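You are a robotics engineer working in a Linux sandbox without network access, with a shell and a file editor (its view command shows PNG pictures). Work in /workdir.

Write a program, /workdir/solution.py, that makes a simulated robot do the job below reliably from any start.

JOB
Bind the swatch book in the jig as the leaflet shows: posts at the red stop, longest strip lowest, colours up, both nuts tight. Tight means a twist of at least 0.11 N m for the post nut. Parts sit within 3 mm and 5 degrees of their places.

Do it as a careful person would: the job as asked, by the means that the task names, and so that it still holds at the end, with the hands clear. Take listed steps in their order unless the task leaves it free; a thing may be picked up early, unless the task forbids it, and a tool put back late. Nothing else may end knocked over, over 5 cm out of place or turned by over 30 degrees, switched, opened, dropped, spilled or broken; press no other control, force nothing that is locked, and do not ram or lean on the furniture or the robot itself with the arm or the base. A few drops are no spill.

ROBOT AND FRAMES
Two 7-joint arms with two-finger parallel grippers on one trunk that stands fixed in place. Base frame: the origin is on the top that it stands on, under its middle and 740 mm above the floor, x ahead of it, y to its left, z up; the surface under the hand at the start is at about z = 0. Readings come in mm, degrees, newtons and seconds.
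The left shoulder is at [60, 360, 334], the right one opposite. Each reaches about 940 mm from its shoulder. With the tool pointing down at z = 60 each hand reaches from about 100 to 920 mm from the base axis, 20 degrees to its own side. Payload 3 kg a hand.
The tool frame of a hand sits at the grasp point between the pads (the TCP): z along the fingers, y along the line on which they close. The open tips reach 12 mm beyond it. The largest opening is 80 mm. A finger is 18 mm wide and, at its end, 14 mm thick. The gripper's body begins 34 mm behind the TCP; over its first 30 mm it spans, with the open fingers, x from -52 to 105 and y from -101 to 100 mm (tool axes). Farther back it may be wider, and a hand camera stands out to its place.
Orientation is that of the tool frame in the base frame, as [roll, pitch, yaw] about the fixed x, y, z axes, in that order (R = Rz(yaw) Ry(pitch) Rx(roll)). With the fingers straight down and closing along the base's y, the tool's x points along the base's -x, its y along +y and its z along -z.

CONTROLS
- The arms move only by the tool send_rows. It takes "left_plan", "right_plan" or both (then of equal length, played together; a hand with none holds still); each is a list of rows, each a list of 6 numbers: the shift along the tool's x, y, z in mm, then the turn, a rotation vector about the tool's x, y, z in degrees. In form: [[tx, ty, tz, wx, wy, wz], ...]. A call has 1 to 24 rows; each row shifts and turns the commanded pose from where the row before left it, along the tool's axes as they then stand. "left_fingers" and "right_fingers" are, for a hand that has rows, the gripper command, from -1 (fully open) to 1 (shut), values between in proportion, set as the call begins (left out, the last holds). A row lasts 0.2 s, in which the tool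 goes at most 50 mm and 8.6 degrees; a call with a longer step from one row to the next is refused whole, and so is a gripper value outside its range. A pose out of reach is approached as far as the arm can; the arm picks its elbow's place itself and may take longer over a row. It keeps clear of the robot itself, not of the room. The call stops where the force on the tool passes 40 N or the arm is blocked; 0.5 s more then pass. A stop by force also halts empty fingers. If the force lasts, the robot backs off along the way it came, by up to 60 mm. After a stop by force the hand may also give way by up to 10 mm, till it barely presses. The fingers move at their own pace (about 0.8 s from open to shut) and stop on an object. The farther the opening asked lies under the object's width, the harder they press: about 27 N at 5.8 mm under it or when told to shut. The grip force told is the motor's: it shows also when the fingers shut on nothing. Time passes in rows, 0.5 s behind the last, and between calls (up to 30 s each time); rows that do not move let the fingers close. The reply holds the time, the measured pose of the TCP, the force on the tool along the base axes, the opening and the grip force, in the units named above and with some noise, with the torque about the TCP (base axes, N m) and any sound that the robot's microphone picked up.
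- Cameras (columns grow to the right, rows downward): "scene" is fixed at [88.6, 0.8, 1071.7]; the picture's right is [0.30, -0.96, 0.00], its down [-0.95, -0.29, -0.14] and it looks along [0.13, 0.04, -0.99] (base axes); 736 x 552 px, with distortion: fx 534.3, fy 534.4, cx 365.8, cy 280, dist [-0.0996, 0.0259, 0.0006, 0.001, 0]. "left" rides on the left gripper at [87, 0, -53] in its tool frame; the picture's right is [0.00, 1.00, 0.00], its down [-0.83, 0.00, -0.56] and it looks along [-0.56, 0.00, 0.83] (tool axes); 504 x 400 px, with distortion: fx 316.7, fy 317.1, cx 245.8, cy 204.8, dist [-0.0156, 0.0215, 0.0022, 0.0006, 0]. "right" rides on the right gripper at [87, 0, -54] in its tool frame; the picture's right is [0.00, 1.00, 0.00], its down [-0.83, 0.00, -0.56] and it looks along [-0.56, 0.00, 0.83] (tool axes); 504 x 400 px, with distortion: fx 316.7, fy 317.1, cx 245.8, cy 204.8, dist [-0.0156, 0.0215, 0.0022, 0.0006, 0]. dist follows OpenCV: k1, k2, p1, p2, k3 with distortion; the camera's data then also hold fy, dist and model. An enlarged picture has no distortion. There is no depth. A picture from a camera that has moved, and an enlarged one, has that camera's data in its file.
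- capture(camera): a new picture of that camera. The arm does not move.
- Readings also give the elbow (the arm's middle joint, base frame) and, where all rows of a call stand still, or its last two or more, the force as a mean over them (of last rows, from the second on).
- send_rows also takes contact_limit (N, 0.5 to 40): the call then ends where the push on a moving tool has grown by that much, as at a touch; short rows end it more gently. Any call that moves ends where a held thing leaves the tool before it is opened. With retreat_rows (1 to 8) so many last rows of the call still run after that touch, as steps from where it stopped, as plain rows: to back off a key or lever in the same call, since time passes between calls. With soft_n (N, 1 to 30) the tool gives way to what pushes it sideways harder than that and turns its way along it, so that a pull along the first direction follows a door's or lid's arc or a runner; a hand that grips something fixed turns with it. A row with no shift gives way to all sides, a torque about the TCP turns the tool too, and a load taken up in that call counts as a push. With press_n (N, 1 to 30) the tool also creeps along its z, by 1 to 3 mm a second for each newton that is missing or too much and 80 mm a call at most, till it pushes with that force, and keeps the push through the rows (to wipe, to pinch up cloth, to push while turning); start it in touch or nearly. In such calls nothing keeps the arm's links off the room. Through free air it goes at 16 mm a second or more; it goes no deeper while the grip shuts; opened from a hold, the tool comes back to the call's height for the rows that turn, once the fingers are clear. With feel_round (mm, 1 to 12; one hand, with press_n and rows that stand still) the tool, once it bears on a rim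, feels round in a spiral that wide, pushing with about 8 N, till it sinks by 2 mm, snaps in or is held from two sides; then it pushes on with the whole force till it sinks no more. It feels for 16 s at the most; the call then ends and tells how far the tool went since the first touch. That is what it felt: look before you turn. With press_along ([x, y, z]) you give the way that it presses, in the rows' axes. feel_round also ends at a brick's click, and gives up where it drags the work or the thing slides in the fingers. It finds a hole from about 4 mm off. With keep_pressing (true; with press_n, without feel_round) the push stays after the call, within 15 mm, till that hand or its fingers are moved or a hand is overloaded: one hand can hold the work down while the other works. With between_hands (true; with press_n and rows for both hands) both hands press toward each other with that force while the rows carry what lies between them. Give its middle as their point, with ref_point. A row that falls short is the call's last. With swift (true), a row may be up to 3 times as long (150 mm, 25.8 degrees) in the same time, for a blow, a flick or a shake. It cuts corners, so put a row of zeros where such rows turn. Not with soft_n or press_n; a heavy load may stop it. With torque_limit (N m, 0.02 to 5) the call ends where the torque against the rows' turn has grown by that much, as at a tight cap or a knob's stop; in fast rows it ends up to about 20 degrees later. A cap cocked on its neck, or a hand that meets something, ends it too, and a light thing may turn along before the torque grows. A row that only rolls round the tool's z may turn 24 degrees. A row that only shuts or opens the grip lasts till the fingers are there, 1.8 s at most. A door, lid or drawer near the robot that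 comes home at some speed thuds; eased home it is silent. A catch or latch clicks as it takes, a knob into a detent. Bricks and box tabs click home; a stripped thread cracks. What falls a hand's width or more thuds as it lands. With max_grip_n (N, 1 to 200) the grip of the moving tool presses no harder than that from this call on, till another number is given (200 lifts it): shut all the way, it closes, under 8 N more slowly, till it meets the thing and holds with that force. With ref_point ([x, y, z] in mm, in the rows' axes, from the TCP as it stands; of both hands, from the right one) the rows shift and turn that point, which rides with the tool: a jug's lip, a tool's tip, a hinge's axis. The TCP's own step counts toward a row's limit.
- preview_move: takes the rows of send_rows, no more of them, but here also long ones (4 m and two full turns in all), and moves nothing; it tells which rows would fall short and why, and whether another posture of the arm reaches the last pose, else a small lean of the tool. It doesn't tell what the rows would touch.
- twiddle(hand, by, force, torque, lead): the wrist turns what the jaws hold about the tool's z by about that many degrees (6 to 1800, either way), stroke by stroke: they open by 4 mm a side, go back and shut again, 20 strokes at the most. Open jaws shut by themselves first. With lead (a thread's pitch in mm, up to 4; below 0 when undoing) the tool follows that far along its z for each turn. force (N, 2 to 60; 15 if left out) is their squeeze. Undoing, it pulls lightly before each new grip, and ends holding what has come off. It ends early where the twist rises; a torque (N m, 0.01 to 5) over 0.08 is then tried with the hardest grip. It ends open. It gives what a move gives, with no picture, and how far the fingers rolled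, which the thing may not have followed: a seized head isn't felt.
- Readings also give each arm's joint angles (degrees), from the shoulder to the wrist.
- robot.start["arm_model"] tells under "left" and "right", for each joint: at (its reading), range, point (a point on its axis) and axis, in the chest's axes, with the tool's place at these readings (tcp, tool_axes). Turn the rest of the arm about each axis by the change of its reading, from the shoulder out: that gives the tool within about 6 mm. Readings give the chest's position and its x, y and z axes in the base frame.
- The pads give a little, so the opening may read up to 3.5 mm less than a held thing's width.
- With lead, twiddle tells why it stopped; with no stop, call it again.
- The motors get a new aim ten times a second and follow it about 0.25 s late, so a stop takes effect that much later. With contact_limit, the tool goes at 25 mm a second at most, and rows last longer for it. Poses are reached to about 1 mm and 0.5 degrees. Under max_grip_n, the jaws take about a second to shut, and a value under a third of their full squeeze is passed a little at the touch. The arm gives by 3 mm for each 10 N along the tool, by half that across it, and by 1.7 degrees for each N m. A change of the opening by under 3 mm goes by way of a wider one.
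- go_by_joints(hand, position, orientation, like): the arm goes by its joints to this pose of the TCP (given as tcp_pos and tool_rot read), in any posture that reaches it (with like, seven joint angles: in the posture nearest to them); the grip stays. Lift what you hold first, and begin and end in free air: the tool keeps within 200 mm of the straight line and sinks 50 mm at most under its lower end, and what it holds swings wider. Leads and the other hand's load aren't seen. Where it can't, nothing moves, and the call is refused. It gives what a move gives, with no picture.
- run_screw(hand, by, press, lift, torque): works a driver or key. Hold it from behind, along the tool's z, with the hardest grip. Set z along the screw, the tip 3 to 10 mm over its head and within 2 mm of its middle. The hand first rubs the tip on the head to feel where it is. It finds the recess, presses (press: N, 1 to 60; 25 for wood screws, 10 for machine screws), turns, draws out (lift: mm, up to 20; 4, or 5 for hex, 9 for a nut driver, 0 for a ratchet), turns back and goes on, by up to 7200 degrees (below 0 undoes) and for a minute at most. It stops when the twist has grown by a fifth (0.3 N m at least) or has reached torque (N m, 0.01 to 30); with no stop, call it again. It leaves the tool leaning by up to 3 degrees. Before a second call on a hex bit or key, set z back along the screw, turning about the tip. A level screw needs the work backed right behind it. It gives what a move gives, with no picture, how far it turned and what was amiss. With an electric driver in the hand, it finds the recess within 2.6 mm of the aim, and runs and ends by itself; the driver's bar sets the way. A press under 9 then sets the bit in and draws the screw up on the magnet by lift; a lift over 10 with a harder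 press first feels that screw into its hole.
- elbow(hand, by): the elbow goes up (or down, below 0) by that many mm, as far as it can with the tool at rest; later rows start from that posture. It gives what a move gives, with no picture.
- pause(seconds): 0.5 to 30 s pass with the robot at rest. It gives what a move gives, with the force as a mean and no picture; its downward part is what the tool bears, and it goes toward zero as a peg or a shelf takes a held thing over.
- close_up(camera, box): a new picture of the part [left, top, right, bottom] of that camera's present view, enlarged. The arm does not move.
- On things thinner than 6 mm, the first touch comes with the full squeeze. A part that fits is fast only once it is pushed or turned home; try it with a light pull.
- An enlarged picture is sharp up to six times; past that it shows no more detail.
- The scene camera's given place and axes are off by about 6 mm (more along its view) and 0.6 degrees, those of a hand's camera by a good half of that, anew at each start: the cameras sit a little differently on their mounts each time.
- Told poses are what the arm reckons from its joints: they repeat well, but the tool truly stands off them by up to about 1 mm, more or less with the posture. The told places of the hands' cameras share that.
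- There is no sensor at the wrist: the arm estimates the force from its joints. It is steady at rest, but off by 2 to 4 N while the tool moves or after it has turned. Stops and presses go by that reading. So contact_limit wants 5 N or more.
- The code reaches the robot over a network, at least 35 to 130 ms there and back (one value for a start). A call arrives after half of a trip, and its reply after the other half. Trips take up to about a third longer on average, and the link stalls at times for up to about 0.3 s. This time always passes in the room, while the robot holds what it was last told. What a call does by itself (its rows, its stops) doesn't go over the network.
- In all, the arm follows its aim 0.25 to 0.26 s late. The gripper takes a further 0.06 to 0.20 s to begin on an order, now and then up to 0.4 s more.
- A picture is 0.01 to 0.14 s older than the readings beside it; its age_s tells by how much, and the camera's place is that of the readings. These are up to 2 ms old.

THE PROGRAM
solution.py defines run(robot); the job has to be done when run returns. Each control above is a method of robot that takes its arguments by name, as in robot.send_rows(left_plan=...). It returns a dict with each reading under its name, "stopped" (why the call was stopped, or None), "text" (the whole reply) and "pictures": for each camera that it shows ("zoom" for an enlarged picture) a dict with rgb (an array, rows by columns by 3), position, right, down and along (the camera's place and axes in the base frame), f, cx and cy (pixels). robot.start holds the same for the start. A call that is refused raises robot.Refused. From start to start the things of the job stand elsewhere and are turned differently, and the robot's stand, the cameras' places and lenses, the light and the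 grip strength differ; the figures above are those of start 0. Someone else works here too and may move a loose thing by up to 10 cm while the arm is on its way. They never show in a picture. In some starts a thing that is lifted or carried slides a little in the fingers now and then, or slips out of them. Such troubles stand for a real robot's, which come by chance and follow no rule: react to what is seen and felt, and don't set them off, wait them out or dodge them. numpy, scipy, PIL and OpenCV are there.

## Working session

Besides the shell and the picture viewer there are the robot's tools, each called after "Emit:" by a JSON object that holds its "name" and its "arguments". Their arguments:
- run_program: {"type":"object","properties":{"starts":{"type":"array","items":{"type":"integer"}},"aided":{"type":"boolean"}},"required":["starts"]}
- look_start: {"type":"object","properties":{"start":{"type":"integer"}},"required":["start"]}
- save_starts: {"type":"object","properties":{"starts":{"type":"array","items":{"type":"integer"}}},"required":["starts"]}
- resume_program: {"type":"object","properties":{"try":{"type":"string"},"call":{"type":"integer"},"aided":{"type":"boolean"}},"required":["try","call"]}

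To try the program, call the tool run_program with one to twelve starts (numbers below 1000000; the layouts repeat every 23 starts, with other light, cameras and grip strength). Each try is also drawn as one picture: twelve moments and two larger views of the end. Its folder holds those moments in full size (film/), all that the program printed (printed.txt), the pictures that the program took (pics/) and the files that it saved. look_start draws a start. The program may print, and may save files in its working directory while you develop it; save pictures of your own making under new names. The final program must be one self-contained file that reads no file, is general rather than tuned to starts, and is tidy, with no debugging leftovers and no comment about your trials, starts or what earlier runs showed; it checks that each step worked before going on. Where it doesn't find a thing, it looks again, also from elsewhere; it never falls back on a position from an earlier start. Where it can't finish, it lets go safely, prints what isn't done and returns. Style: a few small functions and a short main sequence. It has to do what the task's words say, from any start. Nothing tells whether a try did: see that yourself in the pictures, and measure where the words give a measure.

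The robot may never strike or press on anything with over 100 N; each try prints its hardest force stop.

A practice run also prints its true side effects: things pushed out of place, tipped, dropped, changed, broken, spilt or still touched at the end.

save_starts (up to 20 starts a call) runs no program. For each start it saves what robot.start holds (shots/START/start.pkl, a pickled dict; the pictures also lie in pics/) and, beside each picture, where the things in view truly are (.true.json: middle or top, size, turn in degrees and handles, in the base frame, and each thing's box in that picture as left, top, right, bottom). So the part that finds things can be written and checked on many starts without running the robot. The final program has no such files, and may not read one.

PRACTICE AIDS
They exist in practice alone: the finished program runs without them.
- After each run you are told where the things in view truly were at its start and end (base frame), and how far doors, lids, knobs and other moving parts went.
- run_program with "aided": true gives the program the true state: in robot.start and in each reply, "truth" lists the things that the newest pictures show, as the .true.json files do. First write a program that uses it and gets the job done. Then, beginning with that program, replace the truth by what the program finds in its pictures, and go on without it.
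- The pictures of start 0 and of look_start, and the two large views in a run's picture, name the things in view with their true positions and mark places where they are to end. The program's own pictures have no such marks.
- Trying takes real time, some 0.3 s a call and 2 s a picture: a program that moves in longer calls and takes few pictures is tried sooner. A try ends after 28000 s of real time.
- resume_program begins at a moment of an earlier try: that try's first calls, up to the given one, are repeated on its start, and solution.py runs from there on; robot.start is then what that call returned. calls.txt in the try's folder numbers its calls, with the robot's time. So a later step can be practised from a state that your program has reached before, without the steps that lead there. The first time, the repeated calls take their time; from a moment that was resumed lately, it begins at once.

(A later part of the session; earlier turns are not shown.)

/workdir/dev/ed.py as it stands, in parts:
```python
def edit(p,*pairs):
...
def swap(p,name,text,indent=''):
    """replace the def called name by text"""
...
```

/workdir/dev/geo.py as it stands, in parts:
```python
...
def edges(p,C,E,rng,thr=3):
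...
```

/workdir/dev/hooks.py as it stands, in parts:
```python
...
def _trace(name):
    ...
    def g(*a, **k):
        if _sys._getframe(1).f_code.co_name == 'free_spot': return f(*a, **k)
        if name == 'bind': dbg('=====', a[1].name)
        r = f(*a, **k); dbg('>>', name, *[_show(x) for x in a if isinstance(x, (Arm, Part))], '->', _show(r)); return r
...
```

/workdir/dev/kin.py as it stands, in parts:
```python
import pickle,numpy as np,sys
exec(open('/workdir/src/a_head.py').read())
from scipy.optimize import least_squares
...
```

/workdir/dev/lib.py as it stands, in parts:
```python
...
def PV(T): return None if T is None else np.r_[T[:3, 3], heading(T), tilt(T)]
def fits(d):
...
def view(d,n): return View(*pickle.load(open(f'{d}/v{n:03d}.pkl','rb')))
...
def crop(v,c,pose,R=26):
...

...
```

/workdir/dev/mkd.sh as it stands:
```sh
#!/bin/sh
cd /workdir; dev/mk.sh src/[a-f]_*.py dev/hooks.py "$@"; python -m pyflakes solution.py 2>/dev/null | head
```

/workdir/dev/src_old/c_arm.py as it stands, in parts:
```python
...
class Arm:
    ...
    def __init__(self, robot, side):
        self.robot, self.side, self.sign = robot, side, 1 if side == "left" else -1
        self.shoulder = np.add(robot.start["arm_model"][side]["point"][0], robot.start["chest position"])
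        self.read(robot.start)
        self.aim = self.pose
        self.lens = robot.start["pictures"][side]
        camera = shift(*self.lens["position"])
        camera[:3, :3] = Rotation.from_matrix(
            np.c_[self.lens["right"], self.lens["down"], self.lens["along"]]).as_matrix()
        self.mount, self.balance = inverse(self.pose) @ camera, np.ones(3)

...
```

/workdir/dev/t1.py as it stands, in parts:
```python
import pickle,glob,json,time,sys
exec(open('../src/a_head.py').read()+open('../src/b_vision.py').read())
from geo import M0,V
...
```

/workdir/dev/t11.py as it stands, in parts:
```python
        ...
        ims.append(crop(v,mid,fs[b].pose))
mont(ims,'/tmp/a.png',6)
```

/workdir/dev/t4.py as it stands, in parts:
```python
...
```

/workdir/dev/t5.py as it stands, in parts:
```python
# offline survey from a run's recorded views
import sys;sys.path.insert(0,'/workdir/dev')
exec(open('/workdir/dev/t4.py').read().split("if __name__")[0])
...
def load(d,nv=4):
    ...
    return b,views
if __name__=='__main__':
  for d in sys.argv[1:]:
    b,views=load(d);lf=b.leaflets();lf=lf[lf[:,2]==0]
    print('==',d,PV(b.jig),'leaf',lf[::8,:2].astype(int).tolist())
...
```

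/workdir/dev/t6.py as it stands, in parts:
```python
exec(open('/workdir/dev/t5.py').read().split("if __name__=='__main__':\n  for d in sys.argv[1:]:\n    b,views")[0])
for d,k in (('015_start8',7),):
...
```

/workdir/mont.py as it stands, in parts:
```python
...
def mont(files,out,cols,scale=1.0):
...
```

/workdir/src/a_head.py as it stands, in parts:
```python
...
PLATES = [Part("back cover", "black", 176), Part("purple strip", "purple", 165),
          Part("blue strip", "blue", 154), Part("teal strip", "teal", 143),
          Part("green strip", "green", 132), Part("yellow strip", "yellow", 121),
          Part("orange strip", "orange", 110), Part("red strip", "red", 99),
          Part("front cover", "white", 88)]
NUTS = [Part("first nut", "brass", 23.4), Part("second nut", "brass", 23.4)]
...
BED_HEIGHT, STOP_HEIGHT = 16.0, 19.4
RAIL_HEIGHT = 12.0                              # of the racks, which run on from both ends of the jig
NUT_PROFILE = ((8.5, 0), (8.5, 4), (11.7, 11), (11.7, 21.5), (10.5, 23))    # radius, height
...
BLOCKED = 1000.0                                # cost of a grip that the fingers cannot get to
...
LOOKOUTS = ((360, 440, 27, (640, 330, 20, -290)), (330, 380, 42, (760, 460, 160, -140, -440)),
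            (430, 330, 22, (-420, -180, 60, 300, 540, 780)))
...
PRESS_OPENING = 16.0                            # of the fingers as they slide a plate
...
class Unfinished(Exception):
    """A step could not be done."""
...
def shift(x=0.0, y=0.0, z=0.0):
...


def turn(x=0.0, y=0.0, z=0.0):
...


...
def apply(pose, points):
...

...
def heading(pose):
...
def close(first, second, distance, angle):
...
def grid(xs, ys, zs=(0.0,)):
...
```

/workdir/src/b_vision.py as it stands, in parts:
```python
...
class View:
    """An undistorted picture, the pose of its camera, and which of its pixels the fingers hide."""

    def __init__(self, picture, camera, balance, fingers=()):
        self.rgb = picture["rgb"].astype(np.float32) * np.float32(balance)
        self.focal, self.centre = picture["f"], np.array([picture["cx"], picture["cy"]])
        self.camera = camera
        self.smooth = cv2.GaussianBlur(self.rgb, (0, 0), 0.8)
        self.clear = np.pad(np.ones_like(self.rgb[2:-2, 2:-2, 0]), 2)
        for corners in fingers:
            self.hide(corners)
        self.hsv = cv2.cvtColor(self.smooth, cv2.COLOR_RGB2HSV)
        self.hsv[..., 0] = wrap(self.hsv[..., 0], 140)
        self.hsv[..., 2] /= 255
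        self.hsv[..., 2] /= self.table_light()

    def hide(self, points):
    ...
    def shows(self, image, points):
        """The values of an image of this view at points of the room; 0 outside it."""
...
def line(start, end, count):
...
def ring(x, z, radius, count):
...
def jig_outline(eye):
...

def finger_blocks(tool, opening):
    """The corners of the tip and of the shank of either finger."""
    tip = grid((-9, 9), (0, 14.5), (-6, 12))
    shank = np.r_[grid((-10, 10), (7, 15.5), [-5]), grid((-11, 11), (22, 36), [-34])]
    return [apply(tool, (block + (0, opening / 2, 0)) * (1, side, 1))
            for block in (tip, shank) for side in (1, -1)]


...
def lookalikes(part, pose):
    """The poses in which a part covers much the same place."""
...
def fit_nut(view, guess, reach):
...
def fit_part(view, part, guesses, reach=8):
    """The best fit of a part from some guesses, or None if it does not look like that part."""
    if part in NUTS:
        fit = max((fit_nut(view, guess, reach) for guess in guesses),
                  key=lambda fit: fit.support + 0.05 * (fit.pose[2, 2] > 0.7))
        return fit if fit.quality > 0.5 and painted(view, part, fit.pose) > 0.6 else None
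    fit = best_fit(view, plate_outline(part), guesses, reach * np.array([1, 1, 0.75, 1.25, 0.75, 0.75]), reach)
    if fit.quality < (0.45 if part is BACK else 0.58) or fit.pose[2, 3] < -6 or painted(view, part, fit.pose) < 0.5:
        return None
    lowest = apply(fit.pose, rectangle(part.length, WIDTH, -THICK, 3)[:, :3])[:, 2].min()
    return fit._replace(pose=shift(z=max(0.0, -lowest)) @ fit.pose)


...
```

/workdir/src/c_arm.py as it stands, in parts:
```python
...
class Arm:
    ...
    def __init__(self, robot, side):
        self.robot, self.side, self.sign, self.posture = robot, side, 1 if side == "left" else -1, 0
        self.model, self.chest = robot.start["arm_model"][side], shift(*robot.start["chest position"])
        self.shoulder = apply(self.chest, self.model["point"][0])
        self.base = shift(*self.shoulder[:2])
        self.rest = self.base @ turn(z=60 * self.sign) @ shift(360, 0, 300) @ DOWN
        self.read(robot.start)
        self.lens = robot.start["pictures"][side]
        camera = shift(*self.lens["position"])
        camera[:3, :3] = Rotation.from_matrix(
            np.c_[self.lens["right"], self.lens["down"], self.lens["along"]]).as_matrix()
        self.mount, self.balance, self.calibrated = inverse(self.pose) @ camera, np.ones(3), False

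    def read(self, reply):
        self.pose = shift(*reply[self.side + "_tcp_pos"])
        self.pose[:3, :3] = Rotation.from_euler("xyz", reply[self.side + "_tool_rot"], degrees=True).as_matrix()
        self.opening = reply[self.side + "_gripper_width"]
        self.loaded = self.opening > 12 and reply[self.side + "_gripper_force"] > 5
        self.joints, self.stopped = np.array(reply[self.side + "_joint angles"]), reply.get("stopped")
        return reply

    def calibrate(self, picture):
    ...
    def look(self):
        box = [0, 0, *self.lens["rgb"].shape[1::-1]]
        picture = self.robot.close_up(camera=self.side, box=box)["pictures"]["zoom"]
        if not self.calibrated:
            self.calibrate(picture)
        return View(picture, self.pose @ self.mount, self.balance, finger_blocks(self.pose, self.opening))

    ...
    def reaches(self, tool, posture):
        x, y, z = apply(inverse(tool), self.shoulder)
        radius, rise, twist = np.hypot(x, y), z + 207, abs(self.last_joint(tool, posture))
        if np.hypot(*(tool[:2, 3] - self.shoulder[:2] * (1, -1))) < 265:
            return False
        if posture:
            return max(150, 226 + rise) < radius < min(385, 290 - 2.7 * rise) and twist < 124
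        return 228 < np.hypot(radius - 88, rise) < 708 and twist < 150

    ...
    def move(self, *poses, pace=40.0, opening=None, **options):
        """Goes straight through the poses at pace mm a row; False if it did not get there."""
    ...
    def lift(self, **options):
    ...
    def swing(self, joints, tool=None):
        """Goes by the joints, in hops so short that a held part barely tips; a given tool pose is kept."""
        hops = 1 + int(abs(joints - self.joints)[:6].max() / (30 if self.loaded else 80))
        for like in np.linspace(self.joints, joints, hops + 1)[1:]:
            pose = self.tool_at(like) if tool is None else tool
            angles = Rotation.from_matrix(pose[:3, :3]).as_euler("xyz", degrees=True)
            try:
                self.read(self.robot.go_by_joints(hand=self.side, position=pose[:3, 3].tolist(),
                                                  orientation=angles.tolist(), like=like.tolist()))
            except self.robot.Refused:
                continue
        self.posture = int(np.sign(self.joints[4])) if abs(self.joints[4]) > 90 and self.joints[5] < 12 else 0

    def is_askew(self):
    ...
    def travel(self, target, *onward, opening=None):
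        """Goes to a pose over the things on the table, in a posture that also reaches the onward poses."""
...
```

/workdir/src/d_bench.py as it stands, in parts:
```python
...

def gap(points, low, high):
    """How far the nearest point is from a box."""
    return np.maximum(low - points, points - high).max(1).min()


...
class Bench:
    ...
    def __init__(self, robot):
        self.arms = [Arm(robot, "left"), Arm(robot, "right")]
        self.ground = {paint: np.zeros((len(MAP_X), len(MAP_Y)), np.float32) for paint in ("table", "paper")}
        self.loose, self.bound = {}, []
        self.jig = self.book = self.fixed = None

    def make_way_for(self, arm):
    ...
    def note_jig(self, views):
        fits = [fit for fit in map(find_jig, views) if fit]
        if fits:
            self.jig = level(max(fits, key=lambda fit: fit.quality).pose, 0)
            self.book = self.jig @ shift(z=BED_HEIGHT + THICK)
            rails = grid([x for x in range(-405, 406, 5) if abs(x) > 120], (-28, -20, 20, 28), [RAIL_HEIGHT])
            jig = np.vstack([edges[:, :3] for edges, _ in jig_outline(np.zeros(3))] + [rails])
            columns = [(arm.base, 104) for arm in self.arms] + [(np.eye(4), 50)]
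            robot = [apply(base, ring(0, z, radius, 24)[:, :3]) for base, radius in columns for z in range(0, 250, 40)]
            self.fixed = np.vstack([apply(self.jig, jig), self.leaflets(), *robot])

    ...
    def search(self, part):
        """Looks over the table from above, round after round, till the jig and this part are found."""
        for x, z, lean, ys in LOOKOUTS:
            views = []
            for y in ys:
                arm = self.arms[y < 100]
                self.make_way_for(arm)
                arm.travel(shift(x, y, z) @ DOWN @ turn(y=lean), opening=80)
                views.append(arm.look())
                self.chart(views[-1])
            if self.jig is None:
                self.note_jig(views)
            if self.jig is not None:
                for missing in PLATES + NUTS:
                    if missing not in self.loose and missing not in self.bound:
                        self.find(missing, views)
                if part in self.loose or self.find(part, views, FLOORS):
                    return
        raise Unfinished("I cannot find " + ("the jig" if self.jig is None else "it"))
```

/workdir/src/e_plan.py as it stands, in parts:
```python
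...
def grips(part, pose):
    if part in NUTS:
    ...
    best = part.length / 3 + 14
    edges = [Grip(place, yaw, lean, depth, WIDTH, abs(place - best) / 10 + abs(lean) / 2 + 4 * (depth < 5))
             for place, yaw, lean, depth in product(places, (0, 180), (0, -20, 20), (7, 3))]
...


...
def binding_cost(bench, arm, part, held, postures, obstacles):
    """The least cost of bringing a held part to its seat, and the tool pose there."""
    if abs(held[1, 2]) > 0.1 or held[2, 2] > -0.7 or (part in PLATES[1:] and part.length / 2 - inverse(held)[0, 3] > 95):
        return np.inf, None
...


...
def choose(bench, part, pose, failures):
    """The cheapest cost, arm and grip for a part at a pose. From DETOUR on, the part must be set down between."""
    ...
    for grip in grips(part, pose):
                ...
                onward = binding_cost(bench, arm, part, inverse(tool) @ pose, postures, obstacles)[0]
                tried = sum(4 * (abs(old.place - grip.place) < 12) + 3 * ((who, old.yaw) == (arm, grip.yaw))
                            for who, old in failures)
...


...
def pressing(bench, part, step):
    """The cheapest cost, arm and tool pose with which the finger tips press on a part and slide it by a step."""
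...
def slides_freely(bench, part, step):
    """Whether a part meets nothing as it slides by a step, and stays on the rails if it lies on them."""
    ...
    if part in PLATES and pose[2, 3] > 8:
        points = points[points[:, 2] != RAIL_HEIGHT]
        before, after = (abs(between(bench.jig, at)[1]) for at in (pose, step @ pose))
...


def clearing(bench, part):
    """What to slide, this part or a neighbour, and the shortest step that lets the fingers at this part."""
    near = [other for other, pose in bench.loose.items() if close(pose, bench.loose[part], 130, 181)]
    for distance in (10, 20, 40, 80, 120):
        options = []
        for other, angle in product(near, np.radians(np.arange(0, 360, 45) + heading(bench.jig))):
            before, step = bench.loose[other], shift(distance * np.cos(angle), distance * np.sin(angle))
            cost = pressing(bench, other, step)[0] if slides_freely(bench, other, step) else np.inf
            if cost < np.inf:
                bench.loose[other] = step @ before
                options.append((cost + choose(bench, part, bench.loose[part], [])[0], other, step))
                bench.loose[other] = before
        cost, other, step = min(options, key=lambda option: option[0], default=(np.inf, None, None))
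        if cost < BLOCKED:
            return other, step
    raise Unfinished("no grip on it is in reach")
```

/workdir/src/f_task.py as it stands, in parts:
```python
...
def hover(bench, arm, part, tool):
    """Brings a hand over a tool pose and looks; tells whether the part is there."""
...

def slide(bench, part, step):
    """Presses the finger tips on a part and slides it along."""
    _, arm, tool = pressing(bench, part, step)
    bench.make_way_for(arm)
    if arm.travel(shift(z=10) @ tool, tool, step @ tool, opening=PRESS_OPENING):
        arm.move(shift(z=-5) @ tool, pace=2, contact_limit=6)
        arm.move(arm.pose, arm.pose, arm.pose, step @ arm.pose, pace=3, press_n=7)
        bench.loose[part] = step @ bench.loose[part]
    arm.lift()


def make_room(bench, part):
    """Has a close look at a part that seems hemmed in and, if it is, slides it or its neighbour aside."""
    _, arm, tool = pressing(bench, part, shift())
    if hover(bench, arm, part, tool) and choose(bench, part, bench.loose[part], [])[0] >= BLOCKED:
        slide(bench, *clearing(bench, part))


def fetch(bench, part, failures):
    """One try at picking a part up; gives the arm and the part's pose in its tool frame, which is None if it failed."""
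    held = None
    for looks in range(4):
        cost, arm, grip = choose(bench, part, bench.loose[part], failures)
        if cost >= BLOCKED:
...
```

```bash
cd /workdir && cat > /tmp/r.py <<'E'
exec(open('/workdir/dev/t5.py').read().replace("if __name__=='__main__':\n  for d in sys","if 0:\n  for d in sys"))
sys.path.insert(0,'/workdir');from mont import mont
ims=[]
for d in ('020_start5','020_start8'):
    b,views=load(d)
    for v in views:
        xs=np.arange(-90,90,.4);ys=np.arange(-170,-40,.4)
        P=apply(b.jig,grid(xs,ys,[12])).reshape(len(xs),len(ys),3)
        if v.shows(v.clear,P).mean()>.8:
            im=np.uint8(np.clip(v.shows(v.rgb,P),0,255)).copy()
            for x in range(-80,81,20):cv2.putText(im,str(x),(0,int((x+90)/.4)+4),0,.35,(255,255,0));cv2.line(im,(25,int((x+90)/.4)),(325,int((x+90)/.4)),(255,255,0),1) if x%40==0 else 0
            for y in range(-160,-40,20):cv2.putText(im,str(y),(int((y+170)/.4)-15,10),0,.35,(255,255,0));cv2.line(im,(int((y+170)/.4),14),(int((y+170)/.4),450),(255,255,0),1) if y%40==0 else 0
            ims.append(im)
mont(ims,'/tmp/a.png',4)
E
python /tmp/r.py
```

```text
(no output)
```

View /tmp/a.png

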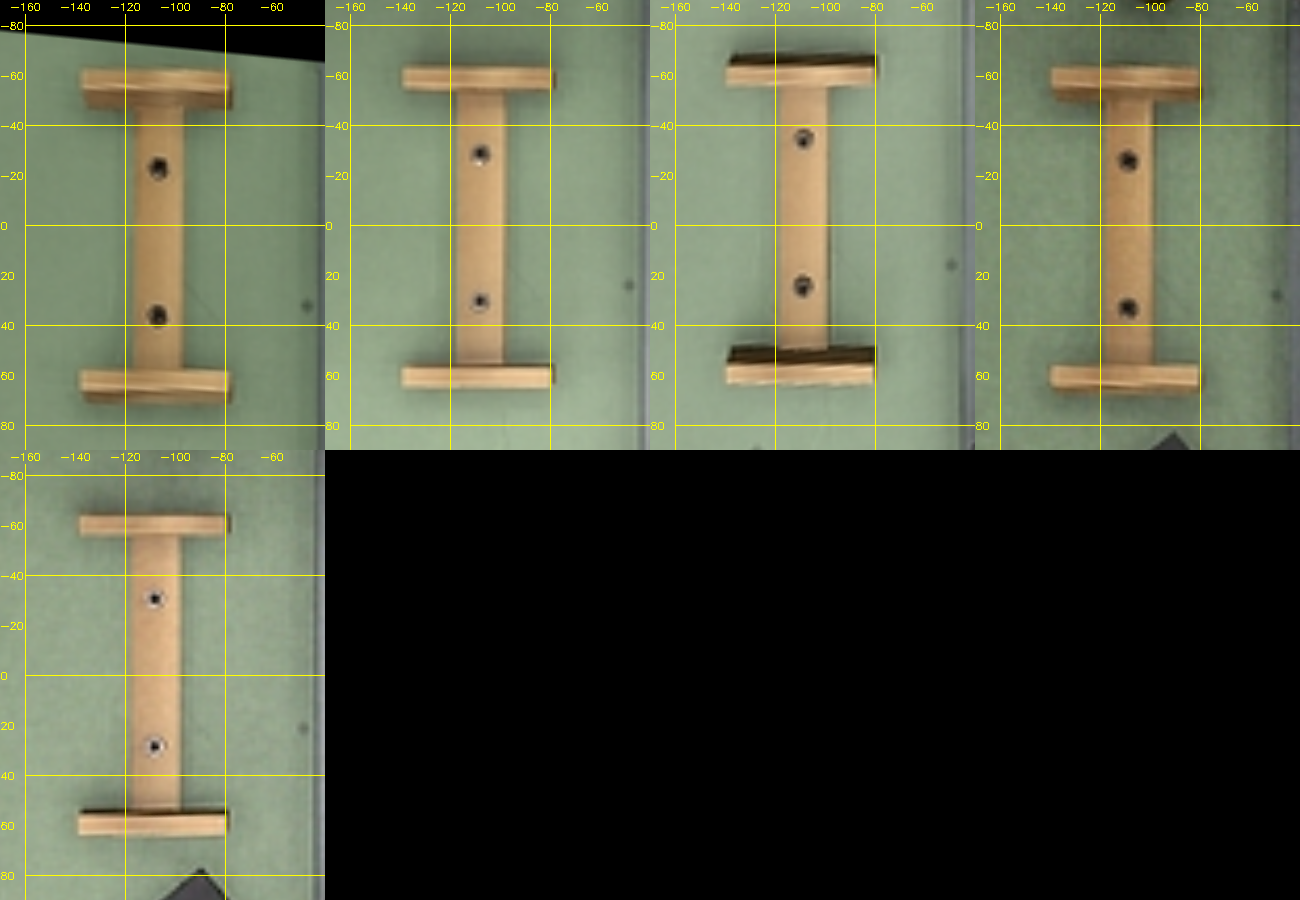

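```bash
cd /workdir && python - <<'E'
exec(open('dev/ed.py').read())
edit('src/c_arm.py',
'self.robot, self.side, self.sign, self.posture = robot, side, 1 if side == "left" else -1, 0','self.robot, self.side, self.sign = robot, side, 1 if side == "left" else -1',
'''        self.posture = int(np.sign(self.joints[4])) if abs(self.joints[4]) > 90 and self.joints[5] < 12 else 0
''','',
'''reply.get("stopped")
''','''reply.get("stopped")
        self.posture = int(np.sign(self.joints[4])) if abs(self.joints[4]) > 90 and self.joints[5] < 12 else 0
''',
'''        return View(picture, self.pose @ self.mount, self.balance, finger_blocks(self.pose, self.opening))''',
'''        feet = [ARM_FOOT + self.base[:3, 3] * (1, side, 1) for side in (1, -1)]
        return View(picture, self.pose @ self.mount, self.balance, finger_blocks(self.pose, self.opening) + feet)''',
'''            return max(150, 226 + rise) < radius < min(385, 290 - 2.7 * rise) and twist < 124''',
'''            flange = np.linalg.norm((apply(tool, (0, 0, -200)) - self.shoulder)[:2])
            return min(radius, flange) > max(150, tool[2, 3] + 99) and radius < min(385, 290 - 2.7 * rise) and twist < 124''',
'(30 if self.loaded else 80)','(80 if tool is None and not self.loaded else 30)')
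edit('src/b_vision.py','which of its pixels the fingers hide','which of its pixels the robot hides','balance, fingers=()','balance, blocks','for corners in fingers:','for corners in blocks:',
'''def finger_blocks(''','''ARM_FOOT = np.r_[ring(0, 0, 80, 24), ring(0, 40, 76, 24)][:, :3]


def finger_blocks(''')
edit('src/a_head.py','''RAIL_HEIGHT = 12.0                              # of the racks, which run on from both ends of the jig''',
'''RAIL_HEIGHT, BOARD_HEIGHT = 12.0, 3.0           # of the racks at both ends of the jig and the rest behind it''')
edit('src/d_bench.py','''            rails = grid([x for x in range(-405, 406, 5) if abs(x) > 120], (-28, -20, 20, 28), [RAIL_HEIGHT])
            jig = np.vstack([edges[:, :3] for edges, _ in jig_outline(np.zeros(3))] + [rails])
''','','apply(self.jig, jig)','apply(self.jig, fixtures())',
'''def gap(''','''def fixtures():
    """Points on the jig, the racks and the rest, in the frame of the jig."""
    racks = [x for x in range(-405, 406, 5) if abs(x) > 120]
    return np.vstack([edges[:, :3] for edges, _ in jig_outline(np.zeros(3))] + [
        grid(racks, (-28, -20, 20, 28), [RAIL_HEIGHT]), grid(racks, (-7, 7), [BOARD_HEIGHT]),
        grid((-64, -56, 56, 64), range(-140, -79, 5), [RAIL_HEIGHT]), grid(range(-50, 51, 10), (-120, -100), [BOARD_HEIGHT])])


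def gap(''',
'''        self.loose, self.bound = {}, []''','''        self.loose, self.bound, self.sought = {}, [], []''',
'''        for x, z, lean, ys in LOOKOUTS:
''','''        first = self.sought.count(part) % len(LOOKOUTS)
        self.sought.append(part)
        for x, z, lean, ys in LOOKOUTS[first:] + LOOKOUTS[:first]:
''')
edit('src/e_plan.py','sum(4 * (abs(old.place - grip.place) < 12) + 3 * ((who, old.yaw) == (arm, grip.yaw))',
'sum(9 * (part in PLATES and abs(old.place - grip.place) < 12) + 3 * ((who, old.yaw) == (arm, grip.yaw))',
'+ 4 * (depth < 5))','+ 4 * (depth < 5) + 15 * (place > 90))','[0, 3] > 95)','[0, 3] > 97)',
'points[points[:, 2] != RAIL_HEIGHT]','points[~np.isin(points[:, 2], (RAIL_HEIGHT, BOARD_HEIGHT))]')
swap('src/e_plan.py','clearing','''
def clearing(bench, part):
    """What to slide, this part or a neighbour, and a short step that lets the fingers at this part."""
    near = [other for other, pose in bench.loose.items() if close(pose, bench.loose[part], 130, 181)]
    options = [(BLOCKED, None, None)]
    for distance in (10, 20, 40, 80, 120):
        for other, angle in product(near, np.radians(np.arange(0, 360, 45) + heading(bench.jig))):
            before, step = bench.loose[other], shift(distance * np.cos(angle), distance * np.sin(angle))
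            cost = pressing(bench, other, step)[0] if slides_freely(bench, other, step) else np.inf
            if cost < np.inf:
                bench.loose[other] = step @ before
                options.append((cost + distance / 8 + choose(bench, part, bench.loose[part], [])[0], other, step))
                bench.loose[other] = before
        cost, other, step = min(options, key=lambda option: option[0])
        if cost < 40:
            break
    return other, step
''')
swap('src/f_task.py','slide','''
def slide(bench, part, step):
    """Presses the finger tips on a part and slides it along; it lags a little behind them."""
    _, arm, tool = pressing(bench, part, step)
    bench.make_way_for(arm)
    if arm.travel(shift(z=10) @ tool, tool, step @ tool, opening=PRESS_OPENING):
        arm.move(shift(z=-5) @ tool, pace=2, contact_limit=6)
        start, lag = arm.pose, 4 * step[:3, 3] / np.linalg.norm(step[:3, 3])
        arm.move(start, start, start, shift(*lag) @ step @ start, pace=3, press_n=7)
        bench.loose[part] = shift(*(arm.pose - start)[:2, 3] - lag[:2]) @ bench.loose[part]
    arm.lift()
''')
swap('src/f_task.py','make_room','''
def make_room(bench, part):
    """Has a close look at a part that seems hemmed in and, if it is, slides it or its neighbour aside."""
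    cost, arm, tool = pressing(bench, part, shift())
    if cost == np.inf:
        del bench.loose[part]
    elif hover(bench, arm, part, tool) and choose(bench, part, bench.loose[part], [])[0] >= BLOCKED:
        other, step = clearing(bench, part)
        if other is None:
            raise Unfinished("no grip on it is in reach")
        slide(bench, other, step)
''')
edit('dev/hooks.py',"== 'free_spot'","in ('free_spot', 'clearing')")
E
cat > /tmp/r.py <<'E'
exec(open('/workdir/dev/lib.py').read())
d='/workdir/runs/020_start10';v=view(d,341)
f=[f for f in fits(d) if f[0]==341][0];g=f[4];print(PV(g))
fs=[fit_nut(v,x,8) for x in lookalikes(NUTS[0],g)]
for x in fs:print(PV(x.pose),'%.2f %.2f'%(x.quality,x.support))
ims=[crop(v,np.r_[416,-245,11.6],p) for p in (None,fs[0].pose,f[3])]
d='/workdir/runs/020_start11'
for n in (52,54,73,92):
    v=view(d,n)
    for s in (1,-1):v.hide(ARM_FOOT+(60,360*s,0))
    f=fit_part(v,PLATES[1],lookalikes(PLATES[1],shift(160,-420,6)@turn(z=160)));print(n,f and (PV(f.pose),f.quality))
    ims.append(cv2.resize(np.uint8(np.clip(v.rgb*(0.5+0.5*v.clear[...,None]),0,255)),(252,200)))
mont(ims,'/tmp/a.png',4)
E
python /tmp/r.py
```

```text
[ 417.4 -246.    -0.    -0.     0. ]
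[ 418.3 -246.     0.    -0.     0. ] 0.67 0.31
[ 414.5 -243.2   23.3   -0.     0. ] 0.37 0.01
[ 405.3 -244.7   11.4    4.8   90. ] 0.50 0.13
[ 407.2 -251.8   11.5   41.2   90. ] 0.48 0.12
[ 410.5 -255.1   11.5   63.2   90. ] 0.43 0.07
[ 415.5 -258.4   11.6   90.5   90. ] 0.38 0.03
[ 423.5 -255.9   11.3  126.    90. ] 0.55 0.18
[ 428.9 -251.6   11.7  152.    90. ] 0.73 0.37
[ 430.4 -245.5   11.6  173.3   90. ] 0.52 0.16
[ 427.9 -238.1   11.5 -151.6   90. ] 0.37 0.01
[ 422.3 -234.7   11.6 -122.3   90. ] 0.53 0.18
[ 414.9 -234.1   11.6  -87.4   90. ] 0.43 0.08
[ 409.5 -236.2   11.5  -52.6   90. ] 0.45 0.09
[ 406.5 -238.8   11.4  -32.2   90. ] 0.43 0.07
52 (array([ 159.2, -421.1,    4.6,  157.8,    0.5]), np.float64(0.65625))
54 (array([ 157.4, -421.7,    3.1,  157.6,    0.1]), np.float64(0.9321236559139785))
73 (array([ 157.6, -421.7,    3.1,  157.6,    0.2]), np.float64(0.78125))
92 (array([ 157.6, -421.5,    3.4,  157.5,    0.3]), np.float64(0.78125))
```

View /tmp/a.png

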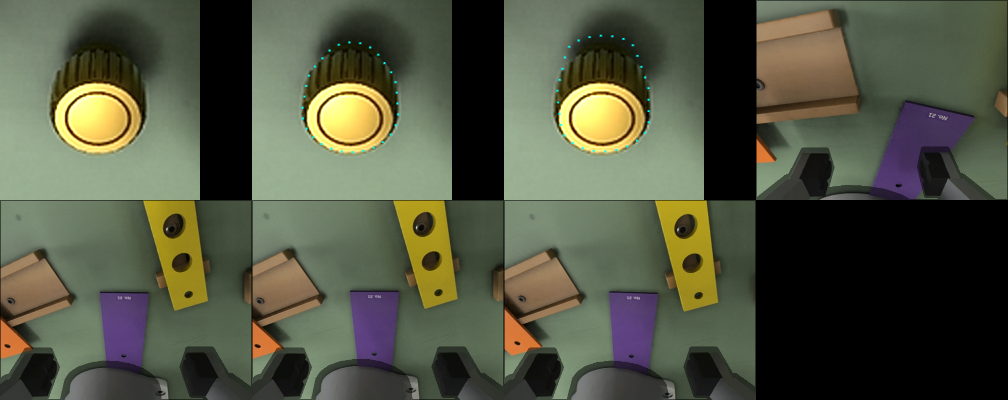

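```bash
cd /workdir && python dev/t7.py
```

```text
13 0 up 0.43 down 0.13 lying 0.17@90 0.15@1 0.13@-89 0.13@-22 0.08@-53
15 0 up 0.50 down 0.16 lying 0.21@-154 0.21@4 0.20@154 0.19@14 0.16@-179
29 90 up 0.27 down 0.03 lying 0.37@106 0.37@104 0.23@-90 0.22@-57 0.14@68
31 90 up -0.05 down -0.00 lying 0.19@114 0.18@101 0.16@-156 0.15@-56 0.08@-84
33 90 up -0.04 down 0.06 lying 0.33@107 0.28@104 0.18@-58 0.11@-31 0.08@-89
50 90 up 0.07 down 0.03 lying 0.44@107 0.43@104 0.17@-38 0.16@-58 0.12@-90
52 90 up -0.09 down 0.20 lying 0.43@106 0.38@104 0.17@-89 0.08@-58 0.07@-43
66 90 up 0.02 down 0.26 lying 0.40@-74 0.38@-70 0.24@123 0.23@88 0.18@-158
68 90 up 0.00 down -0.10 lying 0.45@-76 0.41@-78 0.15@117 0.15@86 0.09@-102
70 90 up -0.01 down -0.00 lying 0.45@-72 0.41@-70 0.14@125 0.11@91 0.08@-49
72 90 up 0.16 down 0.02 lying 0.30@-71 0.30@-74 0.26@121 0.21@94 0.11@-38
74 90 up 0.17 down 0.25 lying 0.37@-74 0.34@-72 0.25@92 0.25@122 0.07@26
88 180 up 0.19 down 0.56 lying 0.35@-67 0.31@-73 0.23@95 0.20@117 0.12@-166
90 180 up 0.14 down 0.49 lying 0.25@-99 0.17@-109 0.15@87 0.13@63 0.08@-8
92 180 up 0.16 down 0.46 lying 0.30@155 0.28@-42 0.28@-35 0.22@151 0.13@129
94 180 up 0.15 down 0.57 lying 0.15@1 0.14@162 0.06@-158 0.06@118 0.04@22
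96 180 up 0.16 down 0.37 lying 0.25@176 0.20@-168 0.20@170 0.15@8 0.08@-3
110 90 up 0.12 down 0.12 lying 0.45@118 0.32@113 0.23@-78 0.21@-57 0.20@-40
112 90 up -0.03 down 0.08 lying 0.35@118 0.25@113 0.23@-80 0.18@-42 0.15@132
114 90 up 0.14 down 0.10 lying 0.35@120 0.26@126 0.24@-78 0.23@-53 0.17@-41
135 90 up 0.21 down 0.25 lying 0.32@118 0.28@-79 0.23@-42 0.16@132 0.13@-58
137 90 up 0.08 down 0.22 lying 0.50@118 0.25@106 0.21@-43 0.18@-81 0.14@30
151 180 up 0.16 down 0.65 lying 0.44@51 0.36@44 0.27@-143 0.25@-119 0.07@-54
153 180 up 0.22 down 0.50 lying 0.29@9 0.29@-155 0.24@21 0.22@-176 0.08@-21
155 180 up 0.17 down 0.56 lying 0.40@88 0.40@76 0.30@-89 0.30@-84 0.28@-107
38 0 up 0.38 down 0.16 lying 0.24@-56 0.19@-76 0.11@33 0.09@88 0.09@148
40 0 up 0.36 down 0.22 lying 0.25@-94 0.24@-120 0.11@148 0.09@168 0.08@-143
42 0 up 0.46 down 0.08 lying 0.19@1 0.17@92 0.16@-92 0.16@-61 0.14@-24
64 0 up 0.36 down 0.14 lying 0.26@-61 0.20@89 0.20@-3 0.16@-87 0.13@120
66 0 up 0.41 down 0.16 lying 0.29@-123 0.26@-103 0.17@85 0.16@148 0.14@-29
```

```bash
cd /workdir && sed -i 's/fit.support + 0.05 \* (fit.pose\[2, 2\] > 0.7)/fit.support + 0.09 * (fit.pose[2, 2] > 0.7)/' src/b_vision.py && dev/mkd.sh; python dev/t5.py 020_start11 | cut -c1-150
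```

```text
== 020_start11 [271.2  -1.4   0.   90.2   0. ] leaf [[510, -700], [510, -620], [607, -400], [602, -320], [512, -190], [512, -110], [512, -30], [512, 5
   back c [421 158   5 -52   2] 2.9 l (np.float64(42.0), 90, 0, -10) {0} tilt 2
   purple [ 238 -410   11  171   16] 67.9 r (np.float64(66.5), 0, 0, 7) set() tilt 3
   blue s [ 278  371   12 -178    1] 17.3 l (np.float64(29.0), 0, 0, 7) set() tilt 1
   teal s [ 271  224   12 -180    0] 15.2 l (np.float64(31.5), 0, 0, 7) {-1} tilt 0
   green  [271 299  11 180   1] 18.4 l (np.float64(26.0), 0, 0, 7) set() tilt 1
   yellow [ 268 -219   12 -178    3] 68.8 r (np.float64(60.5), 180, 0, 7) {1} tilt 3
   orange [ 263 -298   12  180    2] 18.0 r (np.float64(55.0), 0, 0, 7) {-1} tilt 2
   red st [271 148  11 180   0] 14.4 r (np.float64(49.5), 0, 0, 3) {0} tilt 0
   front  [ 270 -150   12 -180    2] 6.2 l (np.float64(44.0), 180, 0, 7) {0} tilt 2
   first  [ 380 -214    0    0    0] 2.7 r (11.7, 0, 0, -5) {0, 1} tilt 0
   second [ 421 -321    0    0    0] 2.6 r (11.7, 0, 0, -5) {0, 1} tilt 0
```

Emit:
{"name": "run_program", "arguments": {"starts": [11,2,4,7,29,23], "aided": true}}

```text
start 11: the program ran to its end; ended at 1102 s after 434 calls; force stops 0; side effects: none; picture: runs/021_start11/film.png
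truly, at the start (base frame, mm): back cover middle [420.0, 159.0, 19.0], turned 128.0 degrees; colour strip middle [238.0, -410.0, 10.0], turned -9.0 degrees; colour strip middle [278.0, 370.0, 14.0], turned 2.0 degrees; colour strip middle [270.0, 225.0, 14.0], turned 0.0 degrees; colour strip middle [270.0, 300.0, 14.0], turned 0.0 degrees; colour strip middle [268.0, -219.0, 14.0], turned 2.0 degrees; colour strip middle [263.0, -297.0, 14.0], turned 0.0 degrees; colour strip middle [270.0, 150.0, 14.0], turned 0.0 degrees; front cover middle [270.0, -150.0, 14.0], turned 0.0 degrees; post nut middle [380.0, -213.0, 12.0], turned 144.0 degrees; post nut middle [420.0, -320.0, 12.0], turned 179.0 degrees; green ink can middle [635.0, -330.0, 46.0], turned -87.0 degrees; leaflet middle [606.0, 38.0, 133.0], turned -91.0 degrees; orange ink can middle [645.0, -465.0, 46.0], turned -80.0 degrees
truly, at the end (base frame, mm): back cover middle [270.0, 0.0, 35.0], turned -89.0 degrees; colour strip middle [270.0, 5.0, 22.0], turned -89.0 degrees; colour strip middle [270.0, 11.0, 24.0], turned -90.0 degrees; colour strip middle [270.0, 16.0, 27.0], turned -90.0 degrees; colour strip middle [270.0, 22.0, 30.0], turned -90.0 degrees; colour strip middle [270.0, 27.0, 33.0], turned -90.0 degrees; colour strip middle [269.0, 32.0, 36.0], turned -90.0 degrees; colour strip middle [269.0, 38.0, 39.0], turned -90.0 degrees; front cover middle [269.0, 44.0, 42.0], turned -90.0 degrees; post nut middle [269.0, 72.0, 55.0], turned 29.0 degrees; post nut middle [270.0, 20.0, 55.0], turned -114.0 degrees; plastic ball middle [197.0, -667.0, 16.0], turned -90.0 degrees; steel ball middle [197.0, -625.0, 16.0], turned -90.0 degrees; thumb nut middle [400.0, -658.0, 13.0], turned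 -180.0 degrees; thumb nut middle [400.0, -590.0, 13.0], turned -180.0 degrees; keeper bar middle [335.0, -510.0, 15.0], turned 0.0 degrees
The swatch book is bound.

start 2: the program ran to its end; ended at 1062 s after 377 calls; force stops 0; side effects: none; picture: runs/021_start2/film.png
truly, at the start (base frame, mm): back cover middle [389.0, 272.0, 28.0], turned 143.0 degrees; colour strip middle [321.0, -82.0, 11.0], turned -6.0 degrees; colour strip middle [276.0, 697.0, 14.0], turned -5.0 degrees; colour strip middle [237.0, 526.0, 12.0], turned -2.0 degrees; colour strip middle [270.0, 600.0, 14.0], turned 0.0 degrees; colour strip middle [270.0, 75.0, 14.0], turned 0.0 degrees; colour strip middle [270.0, 0.0, 14.0], turned 0.0 degrees; colour strip middle [277.0, 450.0, 14.0], turned -1.0 degrees; front cover middle [270.0, 150.0, 14.0], turned 0.0 degrees; post nut middle [359.0, 142.0, 12.0], turned 147.0 degrees; post nut middle [473.0, 70.0, 12.0], turned 55.0 degrees; green ink can middle [635.0, -30.0, 46.0], turned -87.0 degrees; leaflet middle [604.0, 300.0, 133.0], turned -90.0 degrees; orange ink can middle [645.0, -165.0, 46.0], turned -80.0 degrees
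truly, at the end (base frame, mm): back cover middle [270.0, 300.0, 35.0], turned -90.0 degrees; colour strip middle [270.0, 306.0, 22.0], turned -90.0 degrees; colour strip middle [270.0, 312.0, 24.0], turned -90.0 degrees; colour strip middle [270.0, 317.0, 27.0], turned -90.0 degrees; colour strip middle [270.0, 323.0, 30.0], turned -90.0 degrees; colour strip middle [270.0, 328.0, 33.0], turned -90.0 degrees; colour strip middle [270.0, 333.0, 36.0], turned -90.0 degrees; colour strip middle [270.0, 338.0, 39.0], turned -90.0 degrees; front cover middle [270.0, 344.0, 42.0], turned -90.0 degrees; post nut middle [270.0, 372.0, 55.0], turned -145.0 degrees; post nut middle [270.0, 320.0, 55.0], turned -178.0 degrees; rubber wheel middle [403.0, -691.0, 22.0], turned -90.0 degrees; brush wheel middle [403.0, -611.0, 22.0], turned -90.0 degrees
The swatch book is bound.

start 4: the program ran to its end; ended at 1061 s after 425 calls; force stops 0; side effects: none; picture: runs/021_start4/film.png
truly, at the start (base frame, mm): back cover middle [364.0, 453.0, 25.0], turned -104.0 degrees; colour strip middle [253.0, -108.0, 11.0], turned -10.0 degrees; colour strip middle [335.0, 700.0, 10.0], turned -12.0 degrees; colour strip middle [270.0, 525.0, 14.0], turned 0.0 degrees; colour strip middle [270.0, 600.0, 14.0], turned 0.0 degrees; colour strip middle [270.0, 75.0, 14.0], turned 0.0 degrees; colour strip middle [270.0, 0.0, 14.0], turned 0.0 degrees; colour strip middle [270.0, 450.0, 14.0], turned 0.0 degrees; front cover middle [274.0, 151.0, 14.0], turned 2.0 degrees; post nut middle [430.0, 171.0, 12.0], turned 143.0 degrees; post nut middle [384.0, 125.0, 12.0], turned -171.0 degrees; green ink can middle [635.0, -30.0, 46.0], turned -87.0 degrees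; leaflet middle [584.0, 340.0, 133.0], turned -91.0 degrees; orange ink can middle [645.0, -165.0, 46.0], turned -80.0 degrees; keeper bar middle [335.0, -210.0, 15.0], turned 0.0 degrees
truly, at the end (base frame, mm): back cover middle [270.0, 301.0, 35.0], turned -90.0 degrees; colour strip middle [270.0, 306.0, 21.0], turned -90.0 degrees; colour strip middle [270.0, 311.0, 24.0], turned -90.0 degrees; colour strip middle [271.0, 317.0, 27.0], turned -90.0 degrees; colour strip middle [270.0, 322.0, 30.0], turned -90.0 degrees; colour strip middle [271.0, 328.0, 33.0], turned -90.0 degrees; colour strip middle [271.0, 333.0, 36.0], turned -90.0 degrees; colour strip middle [271.0, 338.0, 39.0], turned -90.0 degrees; front cover middle [271.0, 344.0, 42.0], turned -90.0 degrees; post nut middle [270.0, 321.0, 55.0], turned -99.0 degrees; post nut middle [270.0, 373.0, 55.0], turned -83.0 degrees; rubber wheel middle [403.0, -691.0, 22.0], turned -90.0 degrees; brush wheel middle [403.0, -611.0, 22.0], turned -90.0 degrees
The swatch book is bound.

start 7: the program ran to its end; ended at 1003 s after 424 calls; force stops 0; side effects: none; picture: runs/021_start7/film.png
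truly, at the start (base frame, mm): back cover middle [411.0, 401.0, 19.0], turned -43.0 degrees; colour strip middle [192.0, -101.0, 9.0], turned 18.0 degrees; colour strip middle [229.0, 697.0, 11.0], turned 5.0 degrees; colour strip middle [272.0, 532.0, 14.0], turned 0.0 degrees; colour strip middle [270.0, 600.0, 14.0], turned 0.0 degrees; colour strip middle [270.0, 75.0, 14.0], turned 0.0 degrees; colour strip middle [264.0, 8.0, 14.0], turned -2.0 degrees; colour strip middle [258.0, 449.0, 14.0], turned 5.0 degrees; front cover middle [270.0, 150.0, 14.0], turned 0.0 degrees; post nut middle [409.0, 153.0, 12.0], turned 79.0 degrees; post nut middle [361.0, 169.0, 12.0], turned 136.0 degrees; green ink can middle [635.0, -30.0, 46.0], turned -87.0 degrees; leaflet middle [604.0, 300.0, 133.0], turned -90.0 degrees; orange ink can middle [645.0, -165.0, 46.0], turned -80.0 degrees
truly, at the end (base frame, mm): back cover middle [270.0, 300.0, 35.0], turned -90.0 degrees; colour strip middle [269.0, 305.0, 22.0], turned -90.0 degrees; colour strip middle [270.0, 310.0, 24.0], turned -89.0 degrees; colour strip middle [269.0, 316.0, 27.0], turned -90.0 degrees; colour strip middle [269.0, 321.0, 30.0], turned -90.0 degrees; colour strip middle [270.0, 327.0, 33.0], turned -90.0 degrees; colour strip middle [270.0, 332.0, 36.0], turned -90.0 degrees; colour strip middle [270.0, 338.0, 39.0], turned -90.0 degrees; front cover middle [270.0, 343.0, 42.0], turned -90.0 degrees; post nut middle [269.0, 372.0, 55.0], turned -161.0 degrees; post nut middle [270.0, 320.0, 55.0], turned 105.0 degrees; rubber wheel middle [403.0, -691.0, 22.0], turned -90.0 degrees; brush wheel middle [403.0, -611.0, 22.0], turned -90.0 degrees; plastic ball middle [197.0, -367.0, 16.0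], turned -90.0 degrees
The swatch book is bound.

start 29: the program ran to its end; ended at 1138 s after 500 calls; force stops 0; side effects: none; picture: runs/021_start29/film.png
truly, at the start (base frame, mm): back cover middle [424.0, 259.0, 26.0], turned -86.0 degrees; colour strip middle [334.0, -102.0, 10.0], turned -10.0 degrees; colour strip middle [256.0, 678.0, 14.0], turned -1.0 degrees; colour strip middle [223.0, 531.0, 11.0], turned -1.0 degrees; colour strip middle [270.0, 600.0, 14.0], turned 0.0 degrees; colour strip middle [270.0, 75.0, 14.0], turned 0.0 degrees; colour strip middle [270.0, 0.0, 14.0], turned 0.0 degrees; colour strip middle [274.0, 458.0, 14.0], turned 3.0 degrees; front cover middle [243.0, 152.0, 13.0], turned 2.0 degrees; post nut middle [450.0, 120.0, 12.0], turned -175.0 degrees; post nut middle [377.0, 127.0, 12.0], turned -5.0 degrees; green ink can middle [635.0, -30.0, 46.0], turned -87.0 degrees; leaflet middle [591.0, 290.0, 133.0], turned -89.0 degrees; orange ink can middle [645.0, -165.0, 46.0], turned -80.0 degrees
truly, at the end (base frame, mm): back cover middle [270.0, 300.0, 35.0], turned -90.0 degrees; colour strip middle [271.0, 305.0, 21.0], turned -90.0 degrees; colour strip middle [270.0, 311.0, 24.0], turned -90.0 degrees; colour strip middle [270.0, 316.0, 27.0], turned -90.0 degrees; colour strip middle [270.0, 322.0, 30.0], turned -90.0 degrees; colour strip middle [271.0, 327.0, 33.0], turned -90.0 degrees; colour strip middle [270.0, 332.0, 36.0], turned -90.0 degrees; colour strip middle [270.0, 338.0, 39.0], turned -90.0 degrees; front cover middle [270.0, 343.0, 42.0], turned -90.0 degrees; post nut middle [270.0, 372.0, 55.0], turned -22.0 degrees; post nut middle [270.0, 320.0, 55.0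], turned -61.0 degrees; rubber wheel middle [403.0, -691.0, 22.0], turned -90.0 degrees; brush wheel middle [403.0, -611.0, 22.0], turned -90.0 degrees
The swatch book is bound.

start 23: the program ran to its end; ended at 1074 s after 453 calls; force stops 2, the hardest at 40 N; side effects: none; picture: runs/021_start23/film.png
truly, at the start (base frame, mm): back cover middle [192.0, 58.0, 24.0], turned -69.0 degrees; colour strip middle [309.0, -377.0, 13.0], turned 9.0 degrees; colour strip middle [243.0, 382.0, 13.0], turned -10.0 degrees; colour strip middle [270.0, 223.0, 14.0], turned 0.0 degrees; colour strip middle [270.0, 300.0, 14.0], turned 0.0 degrees; colour strip middle [270.0, -225.0, 14.0], turned 0.0 degrees; colour strip middle [270.0, -300.0, 14.0], turned 0.0 degrees; colour strip middle [271.0, 153.0, 14.0], turned -2.0 degrees; front cover middle [180.0, -129.0, 2.0], turned -28.0 degrees; post nut middle [372.0, -265.0, 12.0], turned 149.0 degrees; post nut middle [482.0, -248.0, 12.0], turned 140.0 degrees; green ink can middle [635.0, -330.0, 46.0], turned -87.0 degrees; leaflet middle [603.0, 0.0, 133.0], turned -90.0 degrees; orange ink can middle [645.0, -465.0, 46.0], turned -80.0 degrees
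truly, at the end (base frame, mm): back cover middle [270.0, 0.0, 35.0], turned -90.0 degrees; colour strip middle [270.0, 5.0, 22.0], turned -90.0 degrees; colour strip middle [271.0, 11.0, 24.0], turned -89.0 degrees; colour strip middle [271.0, 17.0, 27.0], turned -89.0 degrees; colour strip middle [270.0, 23.0, 30.0], turned -90.0 degrees; colour strip middle [270.0, 28.0, 33.0], turned -90.0 degrees; colour strip middle [270.0, 33.0, 36.0], turned -89.0 degrees; colour strip middle [270.0, 39.0, 39.0], turned -90.0 degrees; front cover middle [270.0, 44.0, 42.0], turned -90.0 degrees; post nut middle [270.0, 72.0, 55.0], turned 63.0 degrees; post nut middle [270.0, 20.0, 55.0], turned 83.0 degrees; plastic ball middle [197.0, -667.0, 16.0], turned -90.0 degrees; steel ball middle [197.0, -625.0, 16.0], turned -90.0 degrees; glass ball middle [197.0, -583.0, 16.0], turned -90.0 degrees; thumb nut middle [400.0, -658.0, 13.0], turned -180.0 degrees; thumb nut middle [400.0, -590.0, 13.0], turned -180.0 degrees
The swatch book is bound.
```

```bash
cd /workdir; cp -r src dev/src_021; python dev/sm.py 021_start11 021_start2 021_start4 021_start7 021_start29 021_start23
```

```text
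021_start11 | bac@0:l0 pur@38:r1,setdown60,r1 blu@94:l1 tea@124:l-1 gre@155:l-1 yel@180:l0 ora@223:r-1 red@281:r0 fro@306:l0,ref324 fir@340:l0,T2162 sec@370:l0,T2162,T22,TRY_NUT408,T2,T22,TRY_NUT420,T2,T18,T2 | end 434 46.82
021_start2 | bac@0:l0 pur@46:l0 blu@82:l0 tea@117:l-1 gre@143:l-1 yel@173:l-1 ora@198:l0 red@236:l-1 fro@261:l-1 fir@288:l-1,T2174 sec@322:l0,T2162,T2,T8 | end 377 42.23
021_start4 | bac@0:l0 pur@47:l0,setdown68,l0 blu@102:l0!,l0 tea@140:l-1 gre@165:l-1 yel@192:l0 ora@230:l0 red@264:l1 fro@291:l-1 fir@322:l0,T2162 sec@363:l0,T2188,T20,TRY_NUT409,T2,T2,T2 | end 425 50.32
021_start7 | bac@0:l-1 pur@44:l0 blu@80:l0 tea@115:l-1!,make_room129,make_room142,l1 gre@169:l1 yel@208:l0 ora@246:l0 red@282:l1 fro@309:l-1 fir@340:l0,T2178 sec@381:l1,T2186,T2,T12 | end 424 49.02
021_start29 | bac@0:l0,STOP27,setdown33,search36,STOP58,l0!,l0,l1 pur@133:l0 blu@169:l0 tea@204:l-1 gre@229:l-1 yel@256:l0 ora@290:l0 red@328:l-1 fro@353:l-1,STOP374,LOST374,l0 fir@407:l0,T2172 sec@447:l0,T2178,T2,T2 | end 500 55.94
021_start23 | bac@0:r0 pur@36:r1 blu@72:l1,setdown100,l0 tea@135:l-1 gre@171:STOP174,l-1!,l-1 yel@199:STOP228,l0!,r-1 ora@265:r-1 red@299:r0,LOST313,setdown317,STOP329,r0 fro@345:STOP360,r-1 fir@383:r0,T2162 sec@413:r0,T2162,T2,T2 | end 453 52.05
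```

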